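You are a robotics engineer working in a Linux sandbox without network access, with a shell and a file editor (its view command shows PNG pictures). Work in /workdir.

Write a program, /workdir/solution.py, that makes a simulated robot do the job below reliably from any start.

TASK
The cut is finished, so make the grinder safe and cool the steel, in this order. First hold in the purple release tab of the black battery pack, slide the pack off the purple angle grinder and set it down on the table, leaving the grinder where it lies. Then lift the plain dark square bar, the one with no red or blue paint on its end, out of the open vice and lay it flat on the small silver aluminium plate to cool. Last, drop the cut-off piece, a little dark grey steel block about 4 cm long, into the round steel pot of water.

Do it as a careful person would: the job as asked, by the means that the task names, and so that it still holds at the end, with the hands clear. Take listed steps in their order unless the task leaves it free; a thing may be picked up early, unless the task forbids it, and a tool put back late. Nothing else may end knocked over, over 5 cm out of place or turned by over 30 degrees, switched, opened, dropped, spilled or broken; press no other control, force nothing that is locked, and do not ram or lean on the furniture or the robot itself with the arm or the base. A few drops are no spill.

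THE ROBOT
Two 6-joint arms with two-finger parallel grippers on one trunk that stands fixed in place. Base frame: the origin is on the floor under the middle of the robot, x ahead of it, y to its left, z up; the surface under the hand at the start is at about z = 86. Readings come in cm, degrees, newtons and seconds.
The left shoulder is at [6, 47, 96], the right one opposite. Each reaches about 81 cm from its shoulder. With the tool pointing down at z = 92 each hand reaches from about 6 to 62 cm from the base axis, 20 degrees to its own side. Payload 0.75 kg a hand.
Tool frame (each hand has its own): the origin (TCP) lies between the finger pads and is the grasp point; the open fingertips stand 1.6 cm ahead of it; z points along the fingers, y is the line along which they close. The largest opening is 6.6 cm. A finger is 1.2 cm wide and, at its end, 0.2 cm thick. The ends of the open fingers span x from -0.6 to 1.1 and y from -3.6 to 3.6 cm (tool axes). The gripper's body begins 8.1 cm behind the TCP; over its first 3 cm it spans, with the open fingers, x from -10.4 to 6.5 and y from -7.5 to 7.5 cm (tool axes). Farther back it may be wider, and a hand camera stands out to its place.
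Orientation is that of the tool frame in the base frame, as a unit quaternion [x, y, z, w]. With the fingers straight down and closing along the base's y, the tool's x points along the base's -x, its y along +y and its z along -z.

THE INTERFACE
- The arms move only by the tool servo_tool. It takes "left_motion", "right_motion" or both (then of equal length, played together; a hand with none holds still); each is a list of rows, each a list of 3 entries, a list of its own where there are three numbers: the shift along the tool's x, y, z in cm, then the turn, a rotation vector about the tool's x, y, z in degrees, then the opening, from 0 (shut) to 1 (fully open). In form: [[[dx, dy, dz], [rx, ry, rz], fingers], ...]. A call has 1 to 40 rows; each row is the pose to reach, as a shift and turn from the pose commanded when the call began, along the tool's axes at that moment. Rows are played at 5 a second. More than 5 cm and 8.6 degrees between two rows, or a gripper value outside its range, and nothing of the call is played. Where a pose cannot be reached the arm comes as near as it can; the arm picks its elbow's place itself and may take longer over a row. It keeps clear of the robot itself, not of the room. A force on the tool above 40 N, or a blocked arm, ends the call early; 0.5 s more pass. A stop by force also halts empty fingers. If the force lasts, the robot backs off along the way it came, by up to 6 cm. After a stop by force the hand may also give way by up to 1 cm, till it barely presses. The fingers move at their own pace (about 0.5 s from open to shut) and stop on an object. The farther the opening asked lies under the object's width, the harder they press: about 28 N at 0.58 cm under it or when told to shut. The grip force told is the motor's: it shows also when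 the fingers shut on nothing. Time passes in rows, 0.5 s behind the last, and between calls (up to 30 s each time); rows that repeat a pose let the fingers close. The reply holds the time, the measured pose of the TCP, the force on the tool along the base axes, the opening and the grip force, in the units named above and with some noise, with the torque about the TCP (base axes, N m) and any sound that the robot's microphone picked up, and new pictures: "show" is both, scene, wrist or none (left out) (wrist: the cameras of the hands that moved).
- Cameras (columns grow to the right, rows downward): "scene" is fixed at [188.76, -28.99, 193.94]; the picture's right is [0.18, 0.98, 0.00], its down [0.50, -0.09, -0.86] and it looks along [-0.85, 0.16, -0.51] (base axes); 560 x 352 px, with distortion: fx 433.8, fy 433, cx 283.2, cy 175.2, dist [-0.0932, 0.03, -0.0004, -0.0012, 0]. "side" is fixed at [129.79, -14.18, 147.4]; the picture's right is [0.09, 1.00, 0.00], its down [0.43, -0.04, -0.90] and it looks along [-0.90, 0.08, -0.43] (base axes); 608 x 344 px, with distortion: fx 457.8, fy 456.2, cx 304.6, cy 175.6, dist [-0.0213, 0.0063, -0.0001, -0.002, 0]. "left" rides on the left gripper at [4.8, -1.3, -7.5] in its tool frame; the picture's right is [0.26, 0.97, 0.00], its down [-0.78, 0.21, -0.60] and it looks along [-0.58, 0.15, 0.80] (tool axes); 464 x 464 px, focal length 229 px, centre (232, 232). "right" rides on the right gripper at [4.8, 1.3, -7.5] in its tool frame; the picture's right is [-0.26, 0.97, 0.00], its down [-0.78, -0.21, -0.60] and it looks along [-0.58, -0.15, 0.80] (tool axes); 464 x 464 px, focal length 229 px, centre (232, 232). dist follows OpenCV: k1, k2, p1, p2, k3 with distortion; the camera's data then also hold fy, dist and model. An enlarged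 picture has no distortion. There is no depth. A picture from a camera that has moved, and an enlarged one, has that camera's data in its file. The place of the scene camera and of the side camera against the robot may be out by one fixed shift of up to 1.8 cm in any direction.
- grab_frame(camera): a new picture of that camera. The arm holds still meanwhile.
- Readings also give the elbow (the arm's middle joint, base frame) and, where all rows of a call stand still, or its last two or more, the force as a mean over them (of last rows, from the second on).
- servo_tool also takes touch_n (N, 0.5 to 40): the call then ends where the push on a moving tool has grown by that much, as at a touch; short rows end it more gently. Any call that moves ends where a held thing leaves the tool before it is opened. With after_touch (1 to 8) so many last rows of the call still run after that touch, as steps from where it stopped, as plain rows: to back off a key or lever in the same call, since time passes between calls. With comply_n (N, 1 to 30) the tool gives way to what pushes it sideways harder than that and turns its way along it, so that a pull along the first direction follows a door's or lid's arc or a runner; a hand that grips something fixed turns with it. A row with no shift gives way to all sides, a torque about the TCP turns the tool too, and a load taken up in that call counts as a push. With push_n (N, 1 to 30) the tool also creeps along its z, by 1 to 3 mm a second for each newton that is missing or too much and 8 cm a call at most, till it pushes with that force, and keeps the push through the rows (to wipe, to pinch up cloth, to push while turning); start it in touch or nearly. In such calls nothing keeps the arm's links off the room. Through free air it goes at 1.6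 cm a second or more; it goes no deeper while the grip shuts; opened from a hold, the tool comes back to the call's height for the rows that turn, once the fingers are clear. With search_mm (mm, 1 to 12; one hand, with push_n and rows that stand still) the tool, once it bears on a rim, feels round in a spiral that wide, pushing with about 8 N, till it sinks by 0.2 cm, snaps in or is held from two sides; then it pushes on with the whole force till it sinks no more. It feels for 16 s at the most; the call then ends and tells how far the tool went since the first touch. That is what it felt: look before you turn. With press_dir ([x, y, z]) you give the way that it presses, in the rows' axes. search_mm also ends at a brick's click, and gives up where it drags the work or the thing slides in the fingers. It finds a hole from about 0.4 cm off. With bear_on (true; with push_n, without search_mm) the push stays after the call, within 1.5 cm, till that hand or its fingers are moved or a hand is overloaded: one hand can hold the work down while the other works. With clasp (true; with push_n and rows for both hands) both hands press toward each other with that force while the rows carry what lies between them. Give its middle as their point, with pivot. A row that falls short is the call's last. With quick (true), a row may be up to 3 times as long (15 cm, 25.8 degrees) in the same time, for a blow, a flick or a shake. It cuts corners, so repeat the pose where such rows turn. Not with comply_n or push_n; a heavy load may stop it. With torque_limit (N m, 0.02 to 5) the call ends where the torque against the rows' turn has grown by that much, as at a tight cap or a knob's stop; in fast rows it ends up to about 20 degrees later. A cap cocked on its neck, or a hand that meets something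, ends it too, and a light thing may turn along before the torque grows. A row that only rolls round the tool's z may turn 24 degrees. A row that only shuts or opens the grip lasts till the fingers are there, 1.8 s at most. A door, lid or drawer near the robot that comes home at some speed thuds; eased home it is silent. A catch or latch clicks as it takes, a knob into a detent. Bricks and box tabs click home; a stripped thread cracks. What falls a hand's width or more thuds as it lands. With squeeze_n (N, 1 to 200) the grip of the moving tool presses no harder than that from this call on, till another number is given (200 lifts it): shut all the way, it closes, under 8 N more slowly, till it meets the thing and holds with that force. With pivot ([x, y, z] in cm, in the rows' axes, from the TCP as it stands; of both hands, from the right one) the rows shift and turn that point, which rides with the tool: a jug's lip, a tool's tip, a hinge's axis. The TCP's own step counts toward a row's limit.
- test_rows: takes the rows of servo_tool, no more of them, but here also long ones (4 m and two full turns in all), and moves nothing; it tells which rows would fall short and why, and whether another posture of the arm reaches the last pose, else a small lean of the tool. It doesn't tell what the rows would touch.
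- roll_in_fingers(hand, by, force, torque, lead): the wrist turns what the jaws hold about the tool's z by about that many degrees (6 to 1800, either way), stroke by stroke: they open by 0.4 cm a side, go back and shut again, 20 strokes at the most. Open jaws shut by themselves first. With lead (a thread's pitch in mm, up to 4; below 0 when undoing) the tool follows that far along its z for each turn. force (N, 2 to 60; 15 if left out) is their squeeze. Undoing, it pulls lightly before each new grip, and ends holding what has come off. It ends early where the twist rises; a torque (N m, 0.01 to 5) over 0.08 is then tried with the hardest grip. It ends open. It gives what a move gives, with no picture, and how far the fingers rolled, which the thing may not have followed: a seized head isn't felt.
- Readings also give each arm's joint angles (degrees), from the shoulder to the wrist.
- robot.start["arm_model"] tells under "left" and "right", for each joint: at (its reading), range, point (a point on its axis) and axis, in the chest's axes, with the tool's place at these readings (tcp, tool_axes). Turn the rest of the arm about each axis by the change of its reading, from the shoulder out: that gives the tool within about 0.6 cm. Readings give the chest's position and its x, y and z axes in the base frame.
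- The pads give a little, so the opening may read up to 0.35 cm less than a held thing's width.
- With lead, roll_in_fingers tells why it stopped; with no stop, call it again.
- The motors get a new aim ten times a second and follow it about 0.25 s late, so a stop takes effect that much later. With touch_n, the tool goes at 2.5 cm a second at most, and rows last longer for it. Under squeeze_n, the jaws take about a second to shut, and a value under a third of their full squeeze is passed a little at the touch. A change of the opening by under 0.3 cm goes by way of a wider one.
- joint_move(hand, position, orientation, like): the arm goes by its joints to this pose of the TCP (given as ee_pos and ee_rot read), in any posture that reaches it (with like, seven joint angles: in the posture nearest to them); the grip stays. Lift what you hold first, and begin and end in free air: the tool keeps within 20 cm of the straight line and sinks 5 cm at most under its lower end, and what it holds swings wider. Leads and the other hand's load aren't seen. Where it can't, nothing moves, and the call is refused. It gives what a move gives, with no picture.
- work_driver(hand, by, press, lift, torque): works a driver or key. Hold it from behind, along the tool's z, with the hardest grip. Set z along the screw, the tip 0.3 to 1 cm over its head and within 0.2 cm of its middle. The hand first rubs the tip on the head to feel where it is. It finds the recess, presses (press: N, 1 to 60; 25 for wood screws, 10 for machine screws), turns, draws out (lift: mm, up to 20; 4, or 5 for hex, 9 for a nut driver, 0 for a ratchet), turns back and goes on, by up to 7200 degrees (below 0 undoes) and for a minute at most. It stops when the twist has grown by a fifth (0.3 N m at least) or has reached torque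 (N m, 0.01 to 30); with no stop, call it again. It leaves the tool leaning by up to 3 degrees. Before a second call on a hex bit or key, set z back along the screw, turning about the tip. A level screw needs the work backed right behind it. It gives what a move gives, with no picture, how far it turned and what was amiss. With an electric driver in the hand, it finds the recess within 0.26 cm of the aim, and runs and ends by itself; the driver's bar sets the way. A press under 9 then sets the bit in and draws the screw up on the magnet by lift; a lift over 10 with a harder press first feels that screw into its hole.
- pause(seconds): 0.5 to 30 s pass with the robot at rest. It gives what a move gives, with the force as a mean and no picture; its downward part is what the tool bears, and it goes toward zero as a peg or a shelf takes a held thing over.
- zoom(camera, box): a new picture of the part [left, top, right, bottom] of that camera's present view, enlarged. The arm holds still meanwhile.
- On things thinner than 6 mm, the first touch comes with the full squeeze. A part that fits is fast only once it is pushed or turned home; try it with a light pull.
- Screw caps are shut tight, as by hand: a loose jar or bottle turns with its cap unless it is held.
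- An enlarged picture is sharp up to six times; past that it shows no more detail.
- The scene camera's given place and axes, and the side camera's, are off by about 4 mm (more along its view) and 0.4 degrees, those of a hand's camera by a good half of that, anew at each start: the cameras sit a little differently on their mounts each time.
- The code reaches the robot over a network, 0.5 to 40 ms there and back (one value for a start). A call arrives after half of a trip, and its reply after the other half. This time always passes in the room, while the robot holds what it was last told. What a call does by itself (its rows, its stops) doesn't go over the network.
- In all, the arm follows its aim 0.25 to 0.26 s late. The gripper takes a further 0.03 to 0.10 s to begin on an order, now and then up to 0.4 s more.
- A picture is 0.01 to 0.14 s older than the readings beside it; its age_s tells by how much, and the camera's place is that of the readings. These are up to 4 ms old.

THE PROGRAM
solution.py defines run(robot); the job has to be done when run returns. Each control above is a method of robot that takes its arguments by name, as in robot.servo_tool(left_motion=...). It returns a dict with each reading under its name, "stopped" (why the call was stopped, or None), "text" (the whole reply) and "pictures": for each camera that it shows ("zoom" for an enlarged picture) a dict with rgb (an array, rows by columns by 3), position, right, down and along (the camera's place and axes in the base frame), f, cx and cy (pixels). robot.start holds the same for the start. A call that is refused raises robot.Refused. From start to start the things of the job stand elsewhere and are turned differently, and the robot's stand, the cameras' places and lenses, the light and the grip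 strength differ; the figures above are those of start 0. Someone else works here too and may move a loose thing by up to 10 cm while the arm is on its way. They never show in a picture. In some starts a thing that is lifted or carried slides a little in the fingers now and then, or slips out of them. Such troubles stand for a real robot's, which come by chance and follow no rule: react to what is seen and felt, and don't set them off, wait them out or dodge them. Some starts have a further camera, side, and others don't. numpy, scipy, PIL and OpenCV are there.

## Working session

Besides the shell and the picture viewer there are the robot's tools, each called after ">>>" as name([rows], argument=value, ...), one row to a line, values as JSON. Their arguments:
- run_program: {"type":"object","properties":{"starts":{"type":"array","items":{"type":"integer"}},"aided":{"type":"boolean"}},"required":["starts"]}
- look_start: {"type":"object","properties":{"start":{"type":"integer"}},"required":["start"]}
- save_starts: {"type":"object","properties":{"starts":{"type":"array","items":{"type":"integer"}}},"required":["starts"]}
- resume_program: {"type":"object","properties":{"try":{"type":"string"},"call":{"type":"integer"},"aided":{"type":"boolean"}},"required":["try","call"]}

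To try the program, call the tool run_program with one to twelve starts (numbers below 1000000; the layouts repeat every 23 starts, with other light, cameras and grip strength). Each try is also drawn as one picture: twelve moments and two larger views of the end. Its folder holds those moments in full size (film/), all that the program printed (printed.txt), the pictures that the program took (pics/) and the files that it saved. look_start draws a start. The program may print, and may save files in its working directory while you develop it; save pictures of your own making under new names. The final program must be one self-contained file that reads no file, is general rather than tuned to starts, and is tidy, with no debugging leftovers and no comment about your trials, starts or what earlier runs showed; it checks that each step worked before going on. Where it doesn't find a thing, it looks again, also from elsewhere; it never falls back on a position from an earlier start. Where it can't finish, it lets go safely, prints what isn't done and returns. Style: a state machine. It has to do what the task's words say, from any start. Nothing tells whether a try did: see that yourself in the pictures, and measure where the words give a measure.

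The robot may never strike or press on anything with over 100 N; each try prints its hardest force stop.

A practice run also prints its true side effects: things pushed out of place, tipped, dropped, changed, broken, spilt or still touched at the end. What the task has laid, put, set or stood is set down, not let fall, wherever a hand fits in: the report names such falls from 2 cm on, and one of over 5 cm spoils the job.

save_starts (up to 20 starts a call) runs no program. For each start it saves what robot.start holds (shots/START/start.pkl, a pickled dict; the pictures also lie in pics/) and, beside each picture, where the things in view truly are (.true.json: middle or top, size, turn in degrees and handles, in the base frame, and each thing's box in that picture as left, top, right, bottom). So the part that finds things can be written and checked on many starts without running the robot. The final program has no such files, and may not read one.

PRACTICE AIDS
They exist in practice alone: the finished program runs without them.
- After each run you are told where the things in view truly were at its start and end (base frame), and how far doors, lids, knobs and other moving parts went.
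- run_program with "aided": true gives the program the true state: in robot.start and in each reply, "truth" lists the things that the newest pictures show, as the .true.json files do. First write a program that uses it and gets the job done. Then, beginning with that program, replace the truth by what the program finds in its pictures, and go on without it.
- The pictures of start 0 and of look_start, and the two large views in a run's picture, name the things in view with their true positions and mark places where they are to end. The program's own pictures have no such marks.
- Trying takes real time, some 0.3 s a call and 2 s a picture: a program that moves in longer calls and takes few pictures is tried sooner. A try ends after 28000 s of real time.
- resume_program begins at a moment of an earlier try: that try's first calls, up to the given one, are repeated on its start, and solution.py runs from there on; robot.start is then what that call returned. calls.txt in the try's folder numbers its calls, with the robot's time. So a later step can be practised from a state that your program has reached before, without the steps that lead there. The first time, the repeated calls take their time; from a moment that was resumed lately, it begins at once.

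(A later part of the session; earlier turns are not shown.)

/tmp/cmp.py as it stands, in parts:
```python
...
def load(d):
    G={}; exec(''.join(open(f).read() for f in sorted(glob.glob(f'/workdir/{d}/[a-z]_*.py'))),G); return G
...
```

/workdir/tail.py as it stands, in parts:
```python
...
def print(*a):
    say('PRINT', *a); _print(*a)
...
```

```bash
cd /workdir && wc -l e*.py explib.py exp.sh; cat exp.sh; for f in e5 e6 e7 e8 e9 e10 e11 e12 e13 e14; do echo "#### $f"; cat $f.py | cut -c1-220 | head -30; done
```

```text
   16 e1.py
   22 e10.py
   39 e11.py
   51 e12.py
   20 e13.py
    9 e14.py
   19 e2.py
   23 e3.py
   14 e4.py
   20 e5.py
    7 e6.py
   16 e7.py
   20 e8.py
   16 e9.py
   27 errmodel.py
   41 explib.py
   41 explib.py
    2 exp.sh
  403 total
cd /workdir; cat src/[a-z]_*.py > solution.py; python -c "
import pickle; print('MODEL =',pickle.load(open('shots/$2/start.pkl','rb'))['arm_model'])" >> solution.py; cat $1 >> solution.py; python -m py_compile solution.py
#### e5
def state(robot,R,tag):
    o=robot.grab_frame(camera='right'); T={t['name']:t for t in o['truth']}
    b=T['battery pack']; g=T['angle grinder']; p=R.pose
    print('  ##',tag,'tcp',p.p,rotvec(p.R@(rot(90*Z)@DOWN).T),'F',R.reply['right_contact_force'],R.reply['right_wrist_torque'],'pack',b['centre'],b['yaw'],b['tilt'],'gr',g['centre'],g['foot_top_z'],'tab',T.get('battery r
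    return b
def run(robot):
    R=Arm(robot,'right'); R.offset=vec(1.22,-.24,.42,-1.96,-.9,-1.87)
    bat=vec(38.3,-30.5,92.15); yaw=0
    R.swing(Pose(bat+[0,0,12],rot(90*Z)@DOWN))
    G=placed(*bat,yaw)@Pose([-.28,0,5.0],rot(90*Z)@DOWN)
    U=G@Pose((0,0,-3))
    R.line(U); R.settle(U); R.line(G,step=.7); R.settle(G,.15,2)
    R.grip(0); state(robot,R,'shut')
    for dz in(.3,.6,.9,1.2):
        R.line(G.moved((0,0,dz)),step=.3); R.line(G.moved((0,0,dz)),step=.3); state(robot,R,dz)
    C=Pose(bat+[2.6,0,-1]); 
    for t in [(0,1,0),(0,2,0),(0,3,0),(0,4,0),(0,2,0),(0,0,0),(0,-1,0),(0,-2,0),(0,-3,0),(0,0,0),(2,1,0),(-2,1,0),(0,1,2),(0,1,-2),(0,0,0)]:
        g=(C.moved((0,0,1.2),t))@~C@G
        R.line(g); state(robot,R,t)
    R.line(G.moved((0,0,.2)),step=.3); R.grip(1); R.line(U)
#### e6
def run(robot):
    R=Arm(robot,'right'); L=Arm(robot,'left')
    for P,Rm in [([30,-20,112],DOWN),([35,-12,110],rot(45*Z)@DOWN),([38,-15,106],rot(90*Z)@DOWN),([38,-15,106],rot(-70*Z)@DOWN),([30,-47,115],DOWN)]:
        R.swing(Pose(P,Rm)); shot(robot,'right','r')
    for P,Rm in [([30,14,112],DOWN),([36,20,108],rot(-45*Z)@DOWN),([47.6,12,106],rot(-40*X)@rot(-90*Z)@DOWN),([40,-2,110],rot(-55*Z)@rot(-50*Y)@DOWN),([40,-2,110],rot(-55*Z)@rot(-50*Y)@DOWN@rot(90*Z))]:
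        L.swing(Pose(P,Rm)); shot(robot,'left','l')
    zat(robot,'scene',[40,3,112],40,'g');zat(robot,'side',[40,3,112],40,'g')
#### e7
def run(robot):
    R=Arm(robot,'right'); R.offset=vec(1.22,-.24,.42,-1.96,-.9,-1.87)
    bat=vec(38.3,-30.5,92.15); yaw=0
    R.swing(Pose([38,-42,112],rot(-90*Z)@DOWN))
    for P,Rm in [([40,-40,96],rot(35*X)@rot(-90*Z)@DOWN),([38,-42,93],rot(40*X)@rot(-90*Z)@DOWN),([38,-42,110],rot(-90*Z)@DOWN),([29,-36,106],DOWN@rot(0*Z))]:
        R.line(Pose(P,Rm)); o=shot(robot,'right','r'); p=o['pictures']['right']; d=bat+[2,0,-1]-p['position']; z=d@p['along']; c=232+p['f']*vec(d@p['right'],d@p['down'])/z; r=8*p['f']/z
        shot(robot,'right','rz',np.clip([c[0]-r,c[1]-r,c[0]+r,c[1]+r],0,464))
    R.swing(Pose(bat+[0,0,12],rot(90*Z)@DOWN))
    G=placed(*bat,yaw)@Pose([-.28,0,5.0],rot(90*Z)@DOWN)
    U=G@Pose((0,0,-3))
    R.line(U); R.settle(U); R.line(G,step=.7); R.settle(G,.15,2)
    R.grip(0); state(robot,R,'shut')
    for h in(2,3,5):
        r=robot.servo_tool(right_motion=[[[0,0,-h],[0,0,0],0]]*2,quick=True); R.read(r); R.tell('jerk',G); state(robot,R,h); zat(robot,'side',bat+[5,0,4],30,'z')
        R.line(G.moved((0,0,.2)),step=.3); state(robot,R,'down')
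    R.grip(1); R.line(U)
#### e8
def run(robot):
    R=Arm(robot,'right'); R.offset=vec(-2.16, -0.05, -0.36, 4.38, 0.92, -1.59)
    L=Arm(robot,'left'); L.offset=vec(-0.28, -0.19, 0.15, 1.02, -0.39, -0.63)
    bat=vec(38.3,-15.5,92.15); yaw=0
    R.swing(Pose([32,-30,112],DOWN)); R.swing(Pose(bat+[0,0,12],rot(-90*Z)@DOWN))
    G=placed(*bat,yaw)@Pose([-.28,0,4.9],rot(-90*Z)@DOWN)
    U=G@Pose((0,0,-3))
    R.line(U); R.settle(U); R.line(G,step=.7); R.settle(G,.15,2)
    R.grip(0); state(robot,R,'shut')
    Rl=rot(-60*Z)@rot(-58*Y)@DOWN@rot(180*Z)
    if Rl[2,0]>0: Rl=Rl@rot(180*Z)
    print(Rl)
    H=Pose([51,-15.0,92.2],Rl)@Pose((0,0,-1.6))
    L.opening=0
    L.swing(H.moved((-3,12,16))); L.line(H.moved((0,0,6))); zat(robot,'side',bat+[8,4,6],40,'z'); L.line(H.moved((0,0,1)),step=.7); 
    L.line(H.moved((0,0,-2.5)),step=.5);  zat(robot,'side',bat+[8,4,6],40,'z'); zat(robot,'scene',bat+[8,4,6],40,'z'); state(robot,R,'held')
    for dz in(.5,1,1.5,2,2.5,3,4,5,6,7,8,9,10):
        R.line(G.moved((0,0,dz)),step=.3); state(robot,R,dz)
        if dz in(3,6,9): zat(robot,'side',bat+[8,4,6],40,'z')
        if R.width<4: break
#### e9
def run(robot):
    R=Arm(robot,'right'); R.offset=vec(1.22,-.24,.42,-1.96,-.9,-1.87)
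    bat=vec(38.3,-30.5,92.15); yaw=0
    R.swing(Pose(bat+[0,0,12],rot(90*Z)@DOWN))
    def at(x,z,lean): return Pose(bat+[x,0,z],rot(lean*Y)@rot(90*Z)@DOWN)@Pose((0,0,-1.6))
    U=at(-.28,6,0); R.line(U); R.settle(U); R.line(at(-.28,3.7,0),step=.5); state(robot,R,'at')
    G=at(-.2,2.85,12); R.line(G,step=.3); state(robot,R,'lean'); shot(robot,'right','r'); zat(robot,'side',bat+[3,0,3],12,'z')
    D=G.moved((0,0,-.6)); R.line(D,step=.3); state(robot,R,'pressed');  zat(robot,'side',bat+[3,0,3],12,'z')
    R.opening=0; R.line(D); R.line(D); state(robot,R,'shut'); shot(robot,'right','r'); zat(robot,'side',bat+[3,0,3],12,'z')
    C=Pose(bat+[2.7,0,2.27])
    for t in (3,6,9,12):
        g=C.moved((0,0,-.4),t*Y)@~C@G
        r=R.line(g); state(robot,R,t); print(r['right_wrist_torque']); zat(robot,'side',bat+[3,0,3],12,'z')
        if 'pop' in r.get('heard',''): break
    for dz in (1,2,3):
        R.line(G.moved((0,0,dz)),step=.3); state(robot,R,dz)
#### e10
def run(robot):
    L=Arm(robot,'left'); L.offset=vec(1.97,.01,.36,-4.25,-1.23,-5.44)
    Rm=rot(-40*X)@rot(-90*Z)@DOWN
    print(Rm)
    G=Pose([47.6,-10+7.0,95.1+.6],Rm); U=G@Pose((0,0,-5))
    L.opening=.6
    L.swing(Pose([45,12,110],Rm)); L.line(U); L.settle(U); shot(robot,'left','l'); L.line(G,step=.7); L.settle(G,.15,2); shot(robot,'left','l')
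    L.grip(0); tr(zat(robot,'side',G.p,30,'z'),'square')
    L.line(G.moved((0.3,.5,2.5)),step=.4); tr(zat(robot,'side',G.p,30,'z'),'square'); shot(robot,'left','l')
    L.line(G.moved((0,10,7)),step=1.5); tr(zat(robot,'side',L.pose.p,40,'z'),'square')
    robot.pause(seconds=10); tr(zat(robot,'scene',L.pose.p,40,'z'),'square')
    T=Pose([39.6,24,87.0],rot(-46*Z))@~Pose([47.6,-7.5,95.1])@G
    L.swing(T.moved((0,0,10))); L.line(T.moved((0,0,4))); tr(zat(robot,'side',T.p,40,'z'),'square');  shot(robot,'left','l')
    for dz in(1,.5,0,-.5):
        L.line(T.moved((0,0,dz)),step=.4); tr(zat(robot,'side',T.p,30,'z2'),'square')
    L.grip(.5); L.line(L.pose.moved((0,0,6))); tr(shot(robot,'left','l'),'square')
    L.line(L.pose.moved((0,0,12)))
    Rm=rot(-49*Z)@DOWN
    G=Pose([34.1,8,87.9],Rm); U=G.moved((0,0,6))
    L.swing(G.moved((0,0,20))); shot(robot,'left','l'); L.line(U); L.settle(U); shot(robot,'left','l'); L.line(G,step=.7); L.grip(0); L.line(G.moved((0,0,20)));  tr(shot(robot,'left','l'),'sample')
    D=Pose([33,-10,98],rot(-60*Z)@rot(-25*Y)@DOWN)
    L.swing(D.moved((0,2,8))); shot(robot,'left','l'); L.line(D); shot(robot,'left','l'); L.grip(.5); shot(robot,'left','l'); L.line(D.moved((0,2,8))); L.grip(1); tr(shot(robot,'left','l'),'sample')
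#### e11
import pickle
np.set_printoptions(precision=2,suppress=True,linewidth=200)
_f=open('out.txt','w')
def say(*a): _f.write(' '.join(map(str,a))+'\n'); _f.flush()
class Rb:
    def __init__(s,robot):
        s.r=robot; s.start=dict(robot.start); s.S=200
        if 'arm_model' not in s.start: s.start['arm_model']=MODEL
    def servo_tool(s,**k):
        s.last=s.r.servo_tool(squeeze_n=s.S,**k); return s.last
def run(robot):
    rb=Rb(robot); a=Arm(rb,'right'); a.offset=vec(0.23,-0.02,0.05,0.97,-0.03,-3.07)
    seat=placed(37.97,-30.43,86.85,0.2); astride=seat@on_pack(90,-.28,9,0)
    def go(p,step=.4,free=False):
        try: a.line(p,step,free)
        except Trouble as t: say('   stop',str(t)[:90])
        log.append(f"[{a.pose.p[2]-p.p[2]:.2f} Fz{rb.last['right_contact_force'][2]:.0f} w{a.width} {rb.last.get('heard','')}]")
        return 'pop' in a.heard
    def grip(o):
        try: a.grip(o); a.grip(o)
        except Trouble as t: say('   stop',str(t)[:90])
        log.append(f"<Fz{rb.last['right_contact_force'][2]:.0f} w{a.width} g{rb.last['right_grip_force']} {a.heard}>")
    def hold(lean): return on_pack(90,-.2,7.46+3.3*np.sin(np.radians(lean)),lean)
    def trial(lean,press,moves):
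        H=hold(lean); go(raised(seat@H,-press),.3); a.heard=''; grip(0)
        for (roll,more,dz) in moves:
            if go(seat@about((2.7,-.6*np.sign(roll),7.57),dz*Z,(roll,more,0))@H): break
        popped='pop' in a.heard
        if popped: go(raised(seat@H,-.5))
        grip(WIDEST); go(astride,.5,True); a.settle(astride,.15,2)
#### e12
import pickle
np.set_printoptions(precision=2,suppress=True,linewidth=200)
_f=open('out.txt','w')
def say(*a): _f.write(' '.join(map(str,a))+'\n'); _f.flush()
class Rb:
    def __init__(s,robot):
        s.r=robot; s.start=dict(robot.start); s.S=200
        if 'arm_model' not in s.start: s.start['arm_model']=MODEL
    def servo_tool(s,**k):
        s.last=s.r.servo_tool(squeeze_n=s.S,**k); return s.last
def run(robot):
    rb=Rb(robot); a=Arm(rb,'right'); a.offset=OFFSET
    def truth():
        t={t['name']:t for t in robot.grab_frame(camera='right')['truth']}; return t
    def go(p,step=.4,free=False):
        try: a.line(p,step,free)
        except Trouble as t: say('   stop',str(t)[:90])
        e=rotvec(a.pose.R@p.R.T)
        log.append(f"[{a.pose.p[2]-p.p[2]:.2f} F{rb.last['right_contact_force'][0]:.0f},{rb.last['right_contact_force'][2]:.0f} x{a.pose.p[0]-p.p[0]:.2f} w{a.width} {rb.last.get('heard','')}]")
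        return 'pop' in a.heard
    def grip(o):
        try: a.grip(o); a.grip(o)
        except Trouble as t: say('   stop',str(t)[:90])
        log.append(f"<Fz{rb.last['right_contact_force'][2]:.0f} w{a.width} g{rb.last['right_grip_force']} {a.heard}>")
    def trial(phi,lean,y,press,moves):
        R=rot(lean*Y)@rot(phi*X)@pointing(90,0)
        H=backed_off(Pose((-.25,y,0),R),TIPS)
        pts=H(np.vstack([fill(p,.1) for p in fingers(5.5)[0::2]])); pts=pts[(pts[:,0]>0)&(np.abs(pts[:,1])<3.3)]
        low=pts[pts[:,2].argmin()]; H=raised(H,7.57-low[2]); F=vec(2.7,low[1],7.57)
        Up=seat@backed_off(Pose((-.28,y,0),rot(phi*X)@pointing(90,0)),TIPS); Up=raised(Up,(seat@H).p[2]-Up.p[2])
#### e13
np.set_printoptions(precision=2,suppress=True,linewidth=200)
_f=open('out.txt','w')
def say(*a): _f.write(' '.join(map(str,a))+'\n'); _f.flush()
class Rb:
    def __init__(s,robot):
        s.r=robot; s.start=dict(robot.start); s.start.setdefault('arm_model',MODEL)
    def servo_tool(s,**k):
        s.last=s.r.servo_tool(**k); return s.last
def run(robot):
    import pickle
    rb=Rb(robot); rows=ROWS
    prev=Pose()
    for s,t,o in rows:
        cur=Pose(s,rot(t)); d=~prev@cur; prev=cur
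        r=rb.servo_tool(right_motion=[[d.p.tolist(),rotvec(d.R).tolist(),o]]); T={t['name']:t for t in r['truth']}
        b=T.get('battery pack',{})
        say(r['clock'],r['right_ee_pos'],r['right_contact_force'],r['right_gripper_width'],r['right_grip_force'],b.get('centre'),b.get('tilt'),T.get('angle grinder',{}).get('centre'),r['stopped'],r.get('heard'))
        robot.zoom(camera='scene',box=[90,130,190,193])
        if r['stopped']: break
ROWS = [[[-0.23793013686412934, 0.8539080503142742, -1.858910338804975], [2.5241648662037486, -0.39901599244657926, -0.08477968769534774], 0.0], [[-0.13188889210552546, 1.180080475296723, -1.7981934496191343], [2.2872268
#### e14
np.set_printoptions(precision=2,suppress=True,linewidth=200)
_f=open('out.txt','w')
def say(*a): _f.write(' '.join(map(str,a))+'\n'); _f.flush()
def run(robot):
    for k in range(22):
        r=robot.servo_tool(right_motion=[[[0,0,-0.45],[0,0,0],0]]); T={t['name']:t for t in r['truth']}
        b=T.get('battery pack',{})
        say(r['clock'],r['right_ee_pos'],r['right_contact_force'],r['right_gripper_width'],r['right_grip_force'],b.get('centre'),b.get('tilt'),round(r['right_ee_pos'][2]-b.get('centre',[0,0,0])[2],2),r['stopped'],r.get('
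        if r['stopped']: break
```

```bash
cd /workdir && cat hook3.py hook4.py; cat replay.py | head -50; ls shots | head -3; python - <<'E'
import pickle
L=pickle.load(open('runs/048_start220/log.pkl','rb'))
for t in L[21][2]['truth']:
    if any(w in t['name'] for w in ('battery','grinder')): print(t)
E
```

```text
# dev: let the pack go during its carry, skip the bar, let the piece go short of the pot
def _survey(s, f=Job.survey):
    del s.steps[2]; s.dropped = set(); s.stage = int(s.robot.start["pictures"]["scene"]["rgb"].sum()) % 3
    say('STAGE', s.stage); return f(s)
_survey.__name__ = 'survey'; Job.survey = _survey
def _drop(s, n, o):
    s.dropped.add(n); arm = s.grip.arm; say('DROP at', arm.pose.p); arm.grip(o); arm.grip(0); raise Trouble('dev drop')
def _set(s, f=Job.set_pack):
    if 'pack' not in s.dropped:
        arm, pose = s.grip.arm, s.spot @ s.grip.hold
        arm.line(arm.pose.moved((pose.p - arm.pose.p) * (1, 1, 0) * (0.02, 0.3, 0.6)[s.stage])); _drop(s, 'pack', 6.6)
    return f(s)
_set.__name__ = 'set_pack'; Job.set_pack = _set
def _dp(s, f=Job.drop_piece):
    if 'piece' not in s.dropped:
        s.piece_carried = True; arm = s.grip.arm
        _, pose = s.plan.dropping(arm, s.grip.span); way = s.plan.route(arm, arm.ik(backed_off(pose)))
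        a, b = (way[0], way[1]) if len(way) > 1 else (arm.q, way[0])
        arm.swing([a, a + (b - a) * (0.3, 0.5, 0.7)[s.stage]]); _drop(s, 'piece', s.grip.span + 1)
    return f(s)
_dp.__name__ = 'drop_piece'; Job.drop_piece = _dp
Job.ATTEMPTS = 4
# dev: before shutting on the piece, feel for the table and log the believed height of the fingertips
def _shut(s, name, at, slack, f=Job.shut_on):
    if name == 'piece':
        arm = s.grip.arm; start = arm.pose; tips = FINGER[:4]
        low = lambda: min(arm.pose((tips + arm.width / 2 * Y) * (1, k, 1))[:, 2].min() for k in (-1, 1)) - TABLE
        out = [low()]
        for d in np.arange(0.25, 1.8, 0.25):
            arm.line(start.moved(-d * Z), free=False); out.append(low())
            if arm.pose.p[2] - (start.p[2] - d) > 0.8: break
        say('FEEL', np.array(out), 'F', np.array(s.robot.last[arm.side + '_contact_force'])); arm.follow([arm.q])
    return f(s, name, at, slack)
Job.shut_on = _shut
def _survey(s, f=Job.survey):
    del s.steps[1]; return f(s)
_survey.__name__ = 'survey'; Job.survey = _survey
def _dp(s): s.steps.clear(); return None
_dp.__name__ = 'drop_piece'; Job.drop_piece = _dp
"""replay a logged run against the current src (only as long as the calls agree in kind)"""
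import sys,glob,pickle,resource,time,cv2,numpy as np
src=''.join(open(f).read() for f in sorted(glob.glob(sys.argv[3] if len(sys.argv)>3 else '/workdir/src/[a-z]_*.py')))
L=pickle.load(open(sorted(glob.glob(f'/workdir/runs/{sys.argv[1]}*'))[0]+'/log.pkl','rb'))
G={}; exec(compile(src,'sol','exec'),G)
def un(r):
    r=dict(r); r['pictures']={k:dict(p,rgb=cv2.imdecode(p['rgb'],1)) for k,p in r.get('pictures',{}).items()}; return r
class End(BaseException): pass
class R:
    Refused=KeyError; start=un(L[0][2]); i=0
    def __getattr__(s,n):
        def f(**k):
            s.i+=1
            if s.i>int(sys.argv[2]) or s.i>=len(L) or L[s.i][0]!=n: raise End
            return un(L[s.i][2])
        return f
mem=lambda: resource.getrusage(0).ru_maxrss/1024
print('base MB',mem()); t=time.process_time(); r=R(); J=G['Job'](r)
import cProfile,pstats,os
pr=cProfile.Profile() if os.environ.get('PROF') else None
try:
    pr and pr.enable(); J.run()
except End: pass
pr and (pr.disable(),pstats.Stats(pr).sort_stats('tottime').print_stats(18))
print('calls',r.i,'of',len(L),'peak MB',mem(),'cpu',time.process_time()-t)
for n in J.world.anchors: print(' ',n,J.world[n].p.round(2),round(J.world[n].yaw,1))
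print([p['rgb'].shape for p in un(L[1][2])['pictures'].values()])
0
1
10
{'name': 'angle grinder', 'centre': [52.4, -24.7, 90.8], 'size': [33.0, 21.0, 9.6], 'yaw': 0.0, 'tilt': 0, 'foot_top_z': [86.0, 95.6]}
{'name': 'battery release tab', 'centre': [35.5, -20.5, 96.2], 'handles': [[35.2, -20.5, 96.5]], 'moves': 'turns', 'axis': [0.0, 1.0, 0.0], 'pivot': [35.6, -20.5, 95.0], 'now': -0.0, 'shut_open': [0.0, 14.0]}
{'name': 'battery pack', 'centre': [38.3, -20.5, 92.1], 'size': [5.2, 7.2, 10.5], 'yaw': 0.0, 'tilt': 0, 'foot_top_z': [86.9, 97.4]}
{'name': 'grinder switch', 'centre': [54.6, -23.9, 89.6], 'handles': [[54.6, -24.3, 89.6]], 'moves': 'slides', 'axis': [1.0, 0.0, 0.0], 'now': 0.0, 'shut_open': [0.0, 1.2]}
```

```bash
cd /workdir && sed -n 30,60p e11.py | cut -c1-260; echo; sed -n 28,60p e12.py | cut -c1-260; grep -l "def trial" runs/*/solution.py; for d in $(grep -l "def trial" runs/*/solution.py); do echo "### $d"; cut -c1-260 $(dirname $d)/out.txt | head -24; done
```

```text
        grip(WIDEST); go(astride,.5,True); a.settle(astride,.15,2)
        return popped
    for name,args in METHODS:
        for S in SQUEEZES:
            rb.S=S; log=[]; p=trial(*args); say(name,S,'POP' if p else '-',*log)
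            if p:
                t={t['name']:t for t in robot.grab_frame(camera='right')['truth']}; say('    ',t['battery pack']['centre'],t['battery pack']['tilt'],t['angle grinder']['centre'])
                break
SQUEEZES=(11,14,17,20,200)
METHODS=[('preload',(12,.8,[(0,0,0),(0,0,.6)])),('roll',(12,.3,[(4,2,-.3),(8,4,-.3),(12,6,-.3)])),('lean8',(8,.3,[(0,3,-.3),(0,6,-.3),(0,9,-.3)]))]

        pts=H(np.vstack([fill(p,.1) for p in fingers(5.5)[0::2]])); pts=pts[(pts[:,0]>0)&(np.abs(pts[:,1])<3.3)]
        low=pts[pts[:,2].argmin()]; H=raised(H,7.57-low[2]); F=vec(2.7,low[1],7.57)
        Up=seat@backed_off(Pose((-.28,y,0),rot(phi*X)@pointing(90,0)),TIPS); Up=raised(Up,(seat@H).p[2]-Up.p[2])
        a.line(raised(a.pose,max(103-a.pose.p[2],.1))); a.line(raised(Up,6)); a.settle(raised(Up,4.2),.12,3); a.line(raised(Up,1),.5)
        go(raised(seat@H,-press),.3); a.heard=''; grip(0)
        for (roll,more,dx,dz) in moves:
            if go(seat@about(F,vec(dx,0,dz),(roll,more,0))@H): break
        popped='pop' in a.heard
        if popped:
            t=truth(); log.append(str((t['battery pack']['centre'],t['battery pack']['tilt'],t['angle grinder']['centre'],t.get('battery release tab',{}).get('moved'))))
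            return True
        grip(WIDEST); go(raised(Up,1),.5,True); a.line(raised(Up,5),.6)
        return popped
    seat=SEAT
    for name,args in METHODS:
        for S in SQUEEZES:
            rb.S=S; log=[]; p=trial(*args); say(name,S,'POP' if p else '-',*log)
            t=truth().get('battery pack')
            if t: seat=placed(t['centre'][0]+BIAS[0],t['centre'][1]+BIAS[1],86.85,t['yaw']+.2); say('      now',t['centre'],t['yaw'],t['tilt'])
            if p: return
OFFSET=vec(0.23,-0.02,0.05,0.97,-0.03,-3.07); SEAT=placed(37.97,-30.43,86.85,0.2); BIAS=(-.33,.07)
SQUEEZES=(12,14,17,200)
def seq(dx,dz): return [(0,k,dx,dz) for k in (0,3,6,9,12)]
METHODS=[('p1 l11 z1.1',(0,11,0,.4,seq(1.0,-1.1)))]
runs/019_start1/solution.py
runs/020_start1/solution.py
runs/021_start1/solution.py
runs/022_start1/solution.py
runs/023_start1/solution.py
### runs/019_start1/solution.py
preload 11 - [0.91 Fz18 w6.38 ] <Fz20 w5.53 g9.9 click> [0.10 Fz-8 w5.58 ] [-0.39 Fz-10 w5.58 ] <Fz-4 w6.59 g0.1 click> [-0.99 Fz2 w6.59 ]
preload 14 - [0.88 Fz8 w6.44 ] <Fz9 w5.53 g12.5 click> [0.04 Fz-17 w5.56 ] [-0.19 Fz-18 w5.55 ] <Fz-7 w6.62 g0.1 click> [-0.11 Fz2 w6.62 ]
preload 17 - [0.89 Fz9 w6.53 ] <Fz14 w5.53 g15.5 click> [0.11 Fz-15 w5.53 ] [-0.14 Fz-17 w5.55 ] <Fz-7 w6.58 g0.1 click> [-0.08 Fz2 w6.58 ]
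preload 20 - [0.91 Fz9 w6.47 ] <Fz10 w5.55 g21.8 click> [0.22 Fz-16 w5.56 ] [0.04 Fz-18 w5.52 ] <Fz-4 w6.6 g0.0 click> [-0.09 Fz2 w6.6 ]
preload 200 - [0.87 Fz8 w6.51 ] <Fz12 w5.54 g22.0 click> [0.06 Fz-15 w5.55 ] [-0.17 Fz-19 w5.54 ] <Fz-7 w6.63 g0.0 click> [-0.06 Fz2 w6.63 ]
roll 11 - [0.46 Fz2 w6.54 ] <Fz1 w5.57 g9.4 click> [0.40 Fz1 w5.61 ] [0.46 Fz-0 w5.74 ] [0.50 Fz4 w5.77 ] <Fz6 w6.49 g0.1 click> [-0.02 Fz1 w6.61 ]
roll 14 - [0.48 Fz1 w6.52 ] <Fz8 w5.56 g13.6 click> [0.37 Fz4 w5.6 ] [0.49 Fz-1 w5.7 ] [0.52 Fz2 w5.75 ] <Fz6 w6.5 g0.1 click> [-0.03 Fz3 w6.59 ]
roll 17 - [0.46 Fz2 w6.56 ] <Fz4 w5.52 g14.4 click> [0.34 Fz3 w5.6 ] [0.44 Fz-1 w5.67 ] [0.47 Fz-1 w5.74 ] <Fz7 w6.47 g0.0 click> [0.06 Fz1 w6.58 ]
roll 20 - [0.48 Fz3 w6.55 ] <Fz3 w5.55 g21.9 click> [0.39 Fz0 w5.59 ] [0.43 Fz2 w5.65 ] [0.51 Fz2 w5.72 ] <Fz7 w6.46 g0.0 click> [-0.12 Fz1 w6.58 ]
roll 200 - [0.46 Fz3 w6.5 ] <Fz2 w5.5 g21.9 click> [0.40 Fz0 w5.62 ] [0.45 Fz5 w5.67 ] [0.49 Fz4 w5.74 ] <Fz8 w6.44 g0.1 click> [-0.02 Fz2 w6.62 ]
lean8 11 - [0.44 Fz3 w6.55 ] <Fz5 w5.52 g9.3 click> [0.34 Fz0 w5.52 ] [0.41 Fz0 w5.64 ] [0.41 Fz2 w5.73 ] <Fz7 w6.44 g0.0 click> [-0.21 Fz1 w6.6 ]
lean8 14 - [0.44 Fz2 w6.53 ] <Fz2 w5.46 g11.7 click> [0.37 Fz-1 w5.53 ] [0.42 Fz1 w5.6 ] [0.42 Fz2 w5.73 ] <Fz6 w6.46 g0.1 click> [-0.09 Fz2 w6.58 ]
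lean8 17 - [0.39 Fz0 w6.54 ] <Fz-1 w5.44 g14.4 click> [0.38 Fz-1 w5.52 ] [0.40 Fz-1 w5.59 ] [0.38 Fz0 w5.72 ] <Fz8 w6.4 g0.2 click> [-0.08 Fz1 w6.61 ]
lean8 20 - [0.40 Fz0 w6.57 ] <Fz4 w5.43 g21.5 click> [0.36 Fz-1 w5.5 ] [0.42 Fz-2 w5.6 ] [0.44 Fz-1 w5.7 ] <Fz5 w6.48 g0.1 click> [-0.04 Fz1 w6.58 ]
lean8 200 - [0.45 Fz2 w6.55 ] <Fz2 w5.38 g21.8 click> [0.35 Fz-3 w5.5 ] [0.38 Fz-3 w5.61 ] [0.41 Fz0 w5.75 ] <Fz6 w6.45 g0.1 click> [0.01 Fz2 w6.61 ]
### runs/020_start1/solution.py
lean2 200 - [0.57 e0.3,-1.0 Fz15 w6.55 ] <Fz8 w5.32 g21.7 click> [0.54 e0.3,-1.1 Fz2 w5.31 ] [0.56 e0.4,-1.2 Fz2 w5.41 ] [0.61 e0.3,-1.3 Fz4 w5.51 ] [0.61 e0.1,-1.1 Fz4 w5.6 ] <Fz7 w6.38 g0.1 click> [-0.11 e-0.0,-0.1 Fz2 w6.6 ]
      now [38.4, -30.5, 92.1] 0.0 0
hard 200 - [0.76 e0.4,-0.9 Fz9 w6.5 ] <Fz9 w5.53 g21.7 click> [1.10 e0.5,-1.8 Fz11 w5.59 ] [1.17 e0.4,-1.5 Fz14 w5.68 ] [1.20 e0.5,-1.8 Fz14 w5.75 ] <Fz22 w6.32 g0.0 click> [-0.34 e-0.5,0.5 Fz2 w6.6 ]
      now [38.3, -30.5, 92.1] 0.0 0
push 200 POP [0.56 e0.1,-0.4 Fz6 w6.48 ] <Fz7 w5.47 g21.6 click> [0.60 e0.3,-0.4 Fz5 w5.48 ] [0.64 e0.2,-0.8 Fz4 w5.57 ] [0.66 e0.5,-0.6 Fz7 w5.58 pop] ([38.4, -30.4, 92.3], 3, [52.6, -34.6, 90.8], None) [0.58 e0.5,-1.7 Fz9 w5.45 snap] <Fz6 w6.62 g0.0 clickpop
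      now [38.5, -30.4, 92.1] 0.0 0
push 17 POP [0.62 e0.3,-0.4 Fz3 w6.52 ] <Fz7 w5.47 g15.1 click> [0.61 e0.1,0.0 Fz6 w5.49 ] [0.61 e0.0,-0.4 Fz4 w5.57 ] [0.66 e0.1,-0.8 Fz5 w5.66 ] [0.68 e0.7,-1.0 Fz6 w5.64 pop] ([38.8, -30.3, 92.2], 3, [52.9, -34.6, 90.8], None) [0.63 e0.4,-1.0 Fz8 w5.49 ] <F
      now [38.5, -30.3, 92.1] 0.0 0
push 14 - [0.56 e0.2,-0.9 Fz6 w6.53 ] <Fz2 w5.49 g11.4 click> [0.34 e0.0,0.1 Fz2 w5.44 ] [0.36 e0.1,-0.3 Fz3 w5.44 ] [0.40 e0.1,-0.1 Fz3 w5.44 ] [0.44 e0.1,0.2 Fz2 w5.33 click] <Fz10 w6.39 g0.1 clickclick> [-0.16 e-0.2,0.3 Fz1 w6.59 ]
      now [37.8, -30.3, 92.1] 0.0 0
t45 200 - [-0.21 e0.3,-0.0 Fz4 w6.59 ] <Fz4 w5.36 g21.5 > [-0.29 e-0.2,-0.3 Fz-4 w5.38 ] [-0.23 e-0.1,-0.4 Fz-6 w5.36 ] [-0.23 e-0.2,-0.1 Fz-5 w5.36 ] <Fz-1 w6.63 g0.1 > [-0.29 e0.1,0.3 Fz-2 w6.63 ]
      now [28.8, -30.2, 88.6] -180.0 90
### runs/021_start1/solution.py
p1.0 l10 17 POP [0.46 F-15,2 x0.21 w6.55 ] <Fz6 w5.5 g15.4 click> [0.53 F-23,4 x-0.19 w5.48 ] [0.53 F-20,2 x-0.09 w5.6 ] [0.55 F-22,3 x-0.16 w5.68 ] [0.62 F-16,5 x0.06 w5.65 pop] ([39.0, -30.3, 92.2], 4, [53.1, -34.6, 90.8], None) [0.70 F15,7 x0.31 w5.47 ] [0.
      now [38.2, -30.7, 92.1] 1.0 0
p1.0 l10 14 - [-0.07 F-12,-4 x0.12 w6.57 ] <Fz-0 w5.52 g12.3 click> [0.03 F-22,1 x-0.34 w5.48 ] [0.03 F-22,-0 x-0.22 w5.48 ] [0.07 F-21,-4 x-0.26 w5.49 ] [0.16 F-22,-1 x-0.25 w5.49 ] [0.15 F-24,2 x-0.26 w5.48 ] <Fz5 w6.35 g0.1 click> [-0.20 F14,2 x0.11 w6.59 ]
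      now [29.3, -30.8, 88.6] -152.0 90
p1.0 l6 17 - [-0.32 F11,2 x-0.17 w6.59 ] <Fz-3 w0.01 g14.5 > [-0.31 F12,0 x0.07 w0.01 ] [-0.23 F11,1 x-0.11 w0.01 ] [-0.45 F10,2 x-0.15 w0.01 ] [-0.41 F10,2 x-0.07 w0.01 ] [-0.46 F10,2 x-0.13 w0.01 ] <Fz-3 w6.56 g0.0 > [-0.08 F-9,-5 x-0.12 w6.56 ]
      now [29.3, -30.8, 88.6] -152.0 90
p.6 l6 17 - [-0.17 F10,2 x-0.15 w6.56 ] <Fz-1 w0.0 g8.2 > [-0.29 F12,2 x-0.05 w0.0 ] [-0.28 F11,2 x-0.08 w0.0 ] [-0.19 F11,2 x-0.05 w0.0 ] [-0.25 F10,3 x-0.18 w0.0 ] [-0.26 F10,2 x-0.15 w0.0 ] <Fz-3 w6.6 g0.1 > [-0.04 F-10,-4 x0.01 w6.6 ]
      now [29.3, -30.8, 88.6] -152.0 90
p1.5 l10 17 - [-0.04 F11,2 x0.03 w6.6 ] <Fz-3 w0.0 g17.6 > [-0.10 F11,-1 x-0.04 w0.0 ] [-0.19 F11,2 x-0.03 w0.0 ] [-0.22 F10,2 x-0.06 w0.0 ] [-0.11 F9,2 x0.04 w0.0 ] [-0.22 F10,2 x0.00 w0.0 ] <Fz-3 w6.59 g0.1 > [0.02 F-9,-4 x0.02 w6.59 ]
      now [29.3, -30.8, 88.6] -152.0 90
p.3 l10 17 - [-0.15 F10,2 x-0.10 w6.59 ] <Fz-1 w0.0 g15.0 > [-0.25 F12,3 x0.01 w0.0 ] [-0.24 F9,2 x0.03 w0.0 ] [-0.29 F11,2 x-0.10 w0.0 ] [-0.20 F10,3 x-0.14 w0.0 ] [-0.20 F8,1 x-0.03 w0.0 ] <Fz-3 w6.56 g0.0 > [0.02 F-9,-4 x-0.08 w6.56 ]
      now [29.3, -30.8, 88.6] -152.0 90
### runs/022_start1/solution.py
p.8 l6 z.8 12 - [0.41 F-14,4 x0.07 w6.5 ] <Fz7 w5.47 g10.0 > [0.77 F-20,12 x-0.25 w5.41 click] [0.80 F-21,8 x-0.16 w5.45 ] [0.79 F-22,7 x-0.24 w5.54 ] [0.84 F-19,9 x-0.18 w5.62 ] [0.86 F-21,9 x-0.23 w5.74 ] <Fz13 w6.41 g0.0 click> [-0.43 F21,-2 x0.16 w6.61 ]
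      now [38.5, -30.4, 92.1] 0.0 0
p.8 l6 z.8 14 - [0.43 F-15,6 x0.08 w6.49 ] <Fz8 w5.44 g11.8 click> [0.72 F-24,10 x-0.21 w5.38 ] [0.73 F-23,9 x-0.17 w5.41 ] [0.76 F-22,7 x-0.22 w5.53 ] [0.80 F-24,8 x-0.20 w5.65 ] [0.86 F-22,10 x-0.20 w5.73 ] <Fz14 w6.32 g0.1 click> [-0.51 F21,-2 x0.24 w6.6 ]
      now [38.8, -30.2, 92.1] 0.0 0
p.8 l6 z.8 17 POP [0.42 F-14,2 x0.14 w6.51 ] <Fz7 w5.39 g14.4 click> [0.79 F-22,12 x-0.20 w5.39 ] [0.80 F-21,7 x-0.04 w5.45 ] [0.79 F-24,7 x-0.15 w5.53 ] [0.80 F-21,5 x-0.14 w5.62 ] [0.89 F-17,9 x0.00 w5.61 pop] ([39.3, -30.1, 92.2], 3, [53.4, -34.4, 90.8], No
      now [39.3, -30.1, 92.2] 0.0 3
### runs/023_start1/solution.py
p1 l11 z1.1 12 - [0.47 F-14,2 x0.22 w6.57 ] <Fz4 w5.53 g10.6 click> [1.09 F-24,14 x-0.20 w5.51 ] [1.09 F-22,8 x-0.03 w5.6 ] [1.18 F-23,9 x-0.10 w5.7 ] [1.23 F-21,11 x-0.15 w5.76 ] [1.27 F-22,11 x-0.13 w5.81 ] <Fz15 w6.32 g0.1 click> [-0.32 F22,-2 x0.39 w6.59 ]
      now [38.8, -30.4, 92.1] 0.0 0
p1 l11 z1.1 14 - [0.50 F-14,3 x0.07 w6.52 ] <Fz6 w5.53 g12.6 click> [1.07 F-25,14 x-0.24 w5.53 ] [1.08 F-23,10 x-0.16 w5.57 ] [1.18 F-23,10 x-0.12 w5.7 ] [1.20 F-15,16 x-0.17 w5.79 ] [1.22 F-23,12 x-0.16 w5.82 ] <Fz18 w6.27 g0.1 click> [-0.30 F21,-3 x0.30 w6.6
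      now [39.4, -30.2, 92.1] 0.0 0
p1 l11 z1.1 17 - [0.44 F-13,2 x0.08 w6.56 ] <Fz7 w5.5 g15.6 click> [1.11 F-24,14 x-0.31 w5.48 ] [1.08 F-24,10 x-0.19 w5.57 ] [1.16 F-24,18 x-0.12 w5.67 ] [1.17 F-22,10 x-0.07 w5.74 ] [1.21 F-21,10 x-0.09 w5.78 ] <Fz18 w6.4 g0.0 click> [-0.45 F23,-2 x0.28 w6.6 
      now [39.9, -30.1, 92.1] 0.0 0
p1 l11 z1.1 200 POP [0.45 F-14,4 x0.12 w6.55 ] <Fz6 w5.47 g22.0 click> [1.09 F-25,12 x-0.19 w5.47 ] [1.09 F-24,9 x-0.08 w5.57 ] [1.14 F-20,13 x-0.11 w5.58 pop] ([40.5, -29.8, 92.3], 3, [54.7, -34.2, 90.8], None)
      now [40.5, -29.8, 92.3] -1.0 3
```

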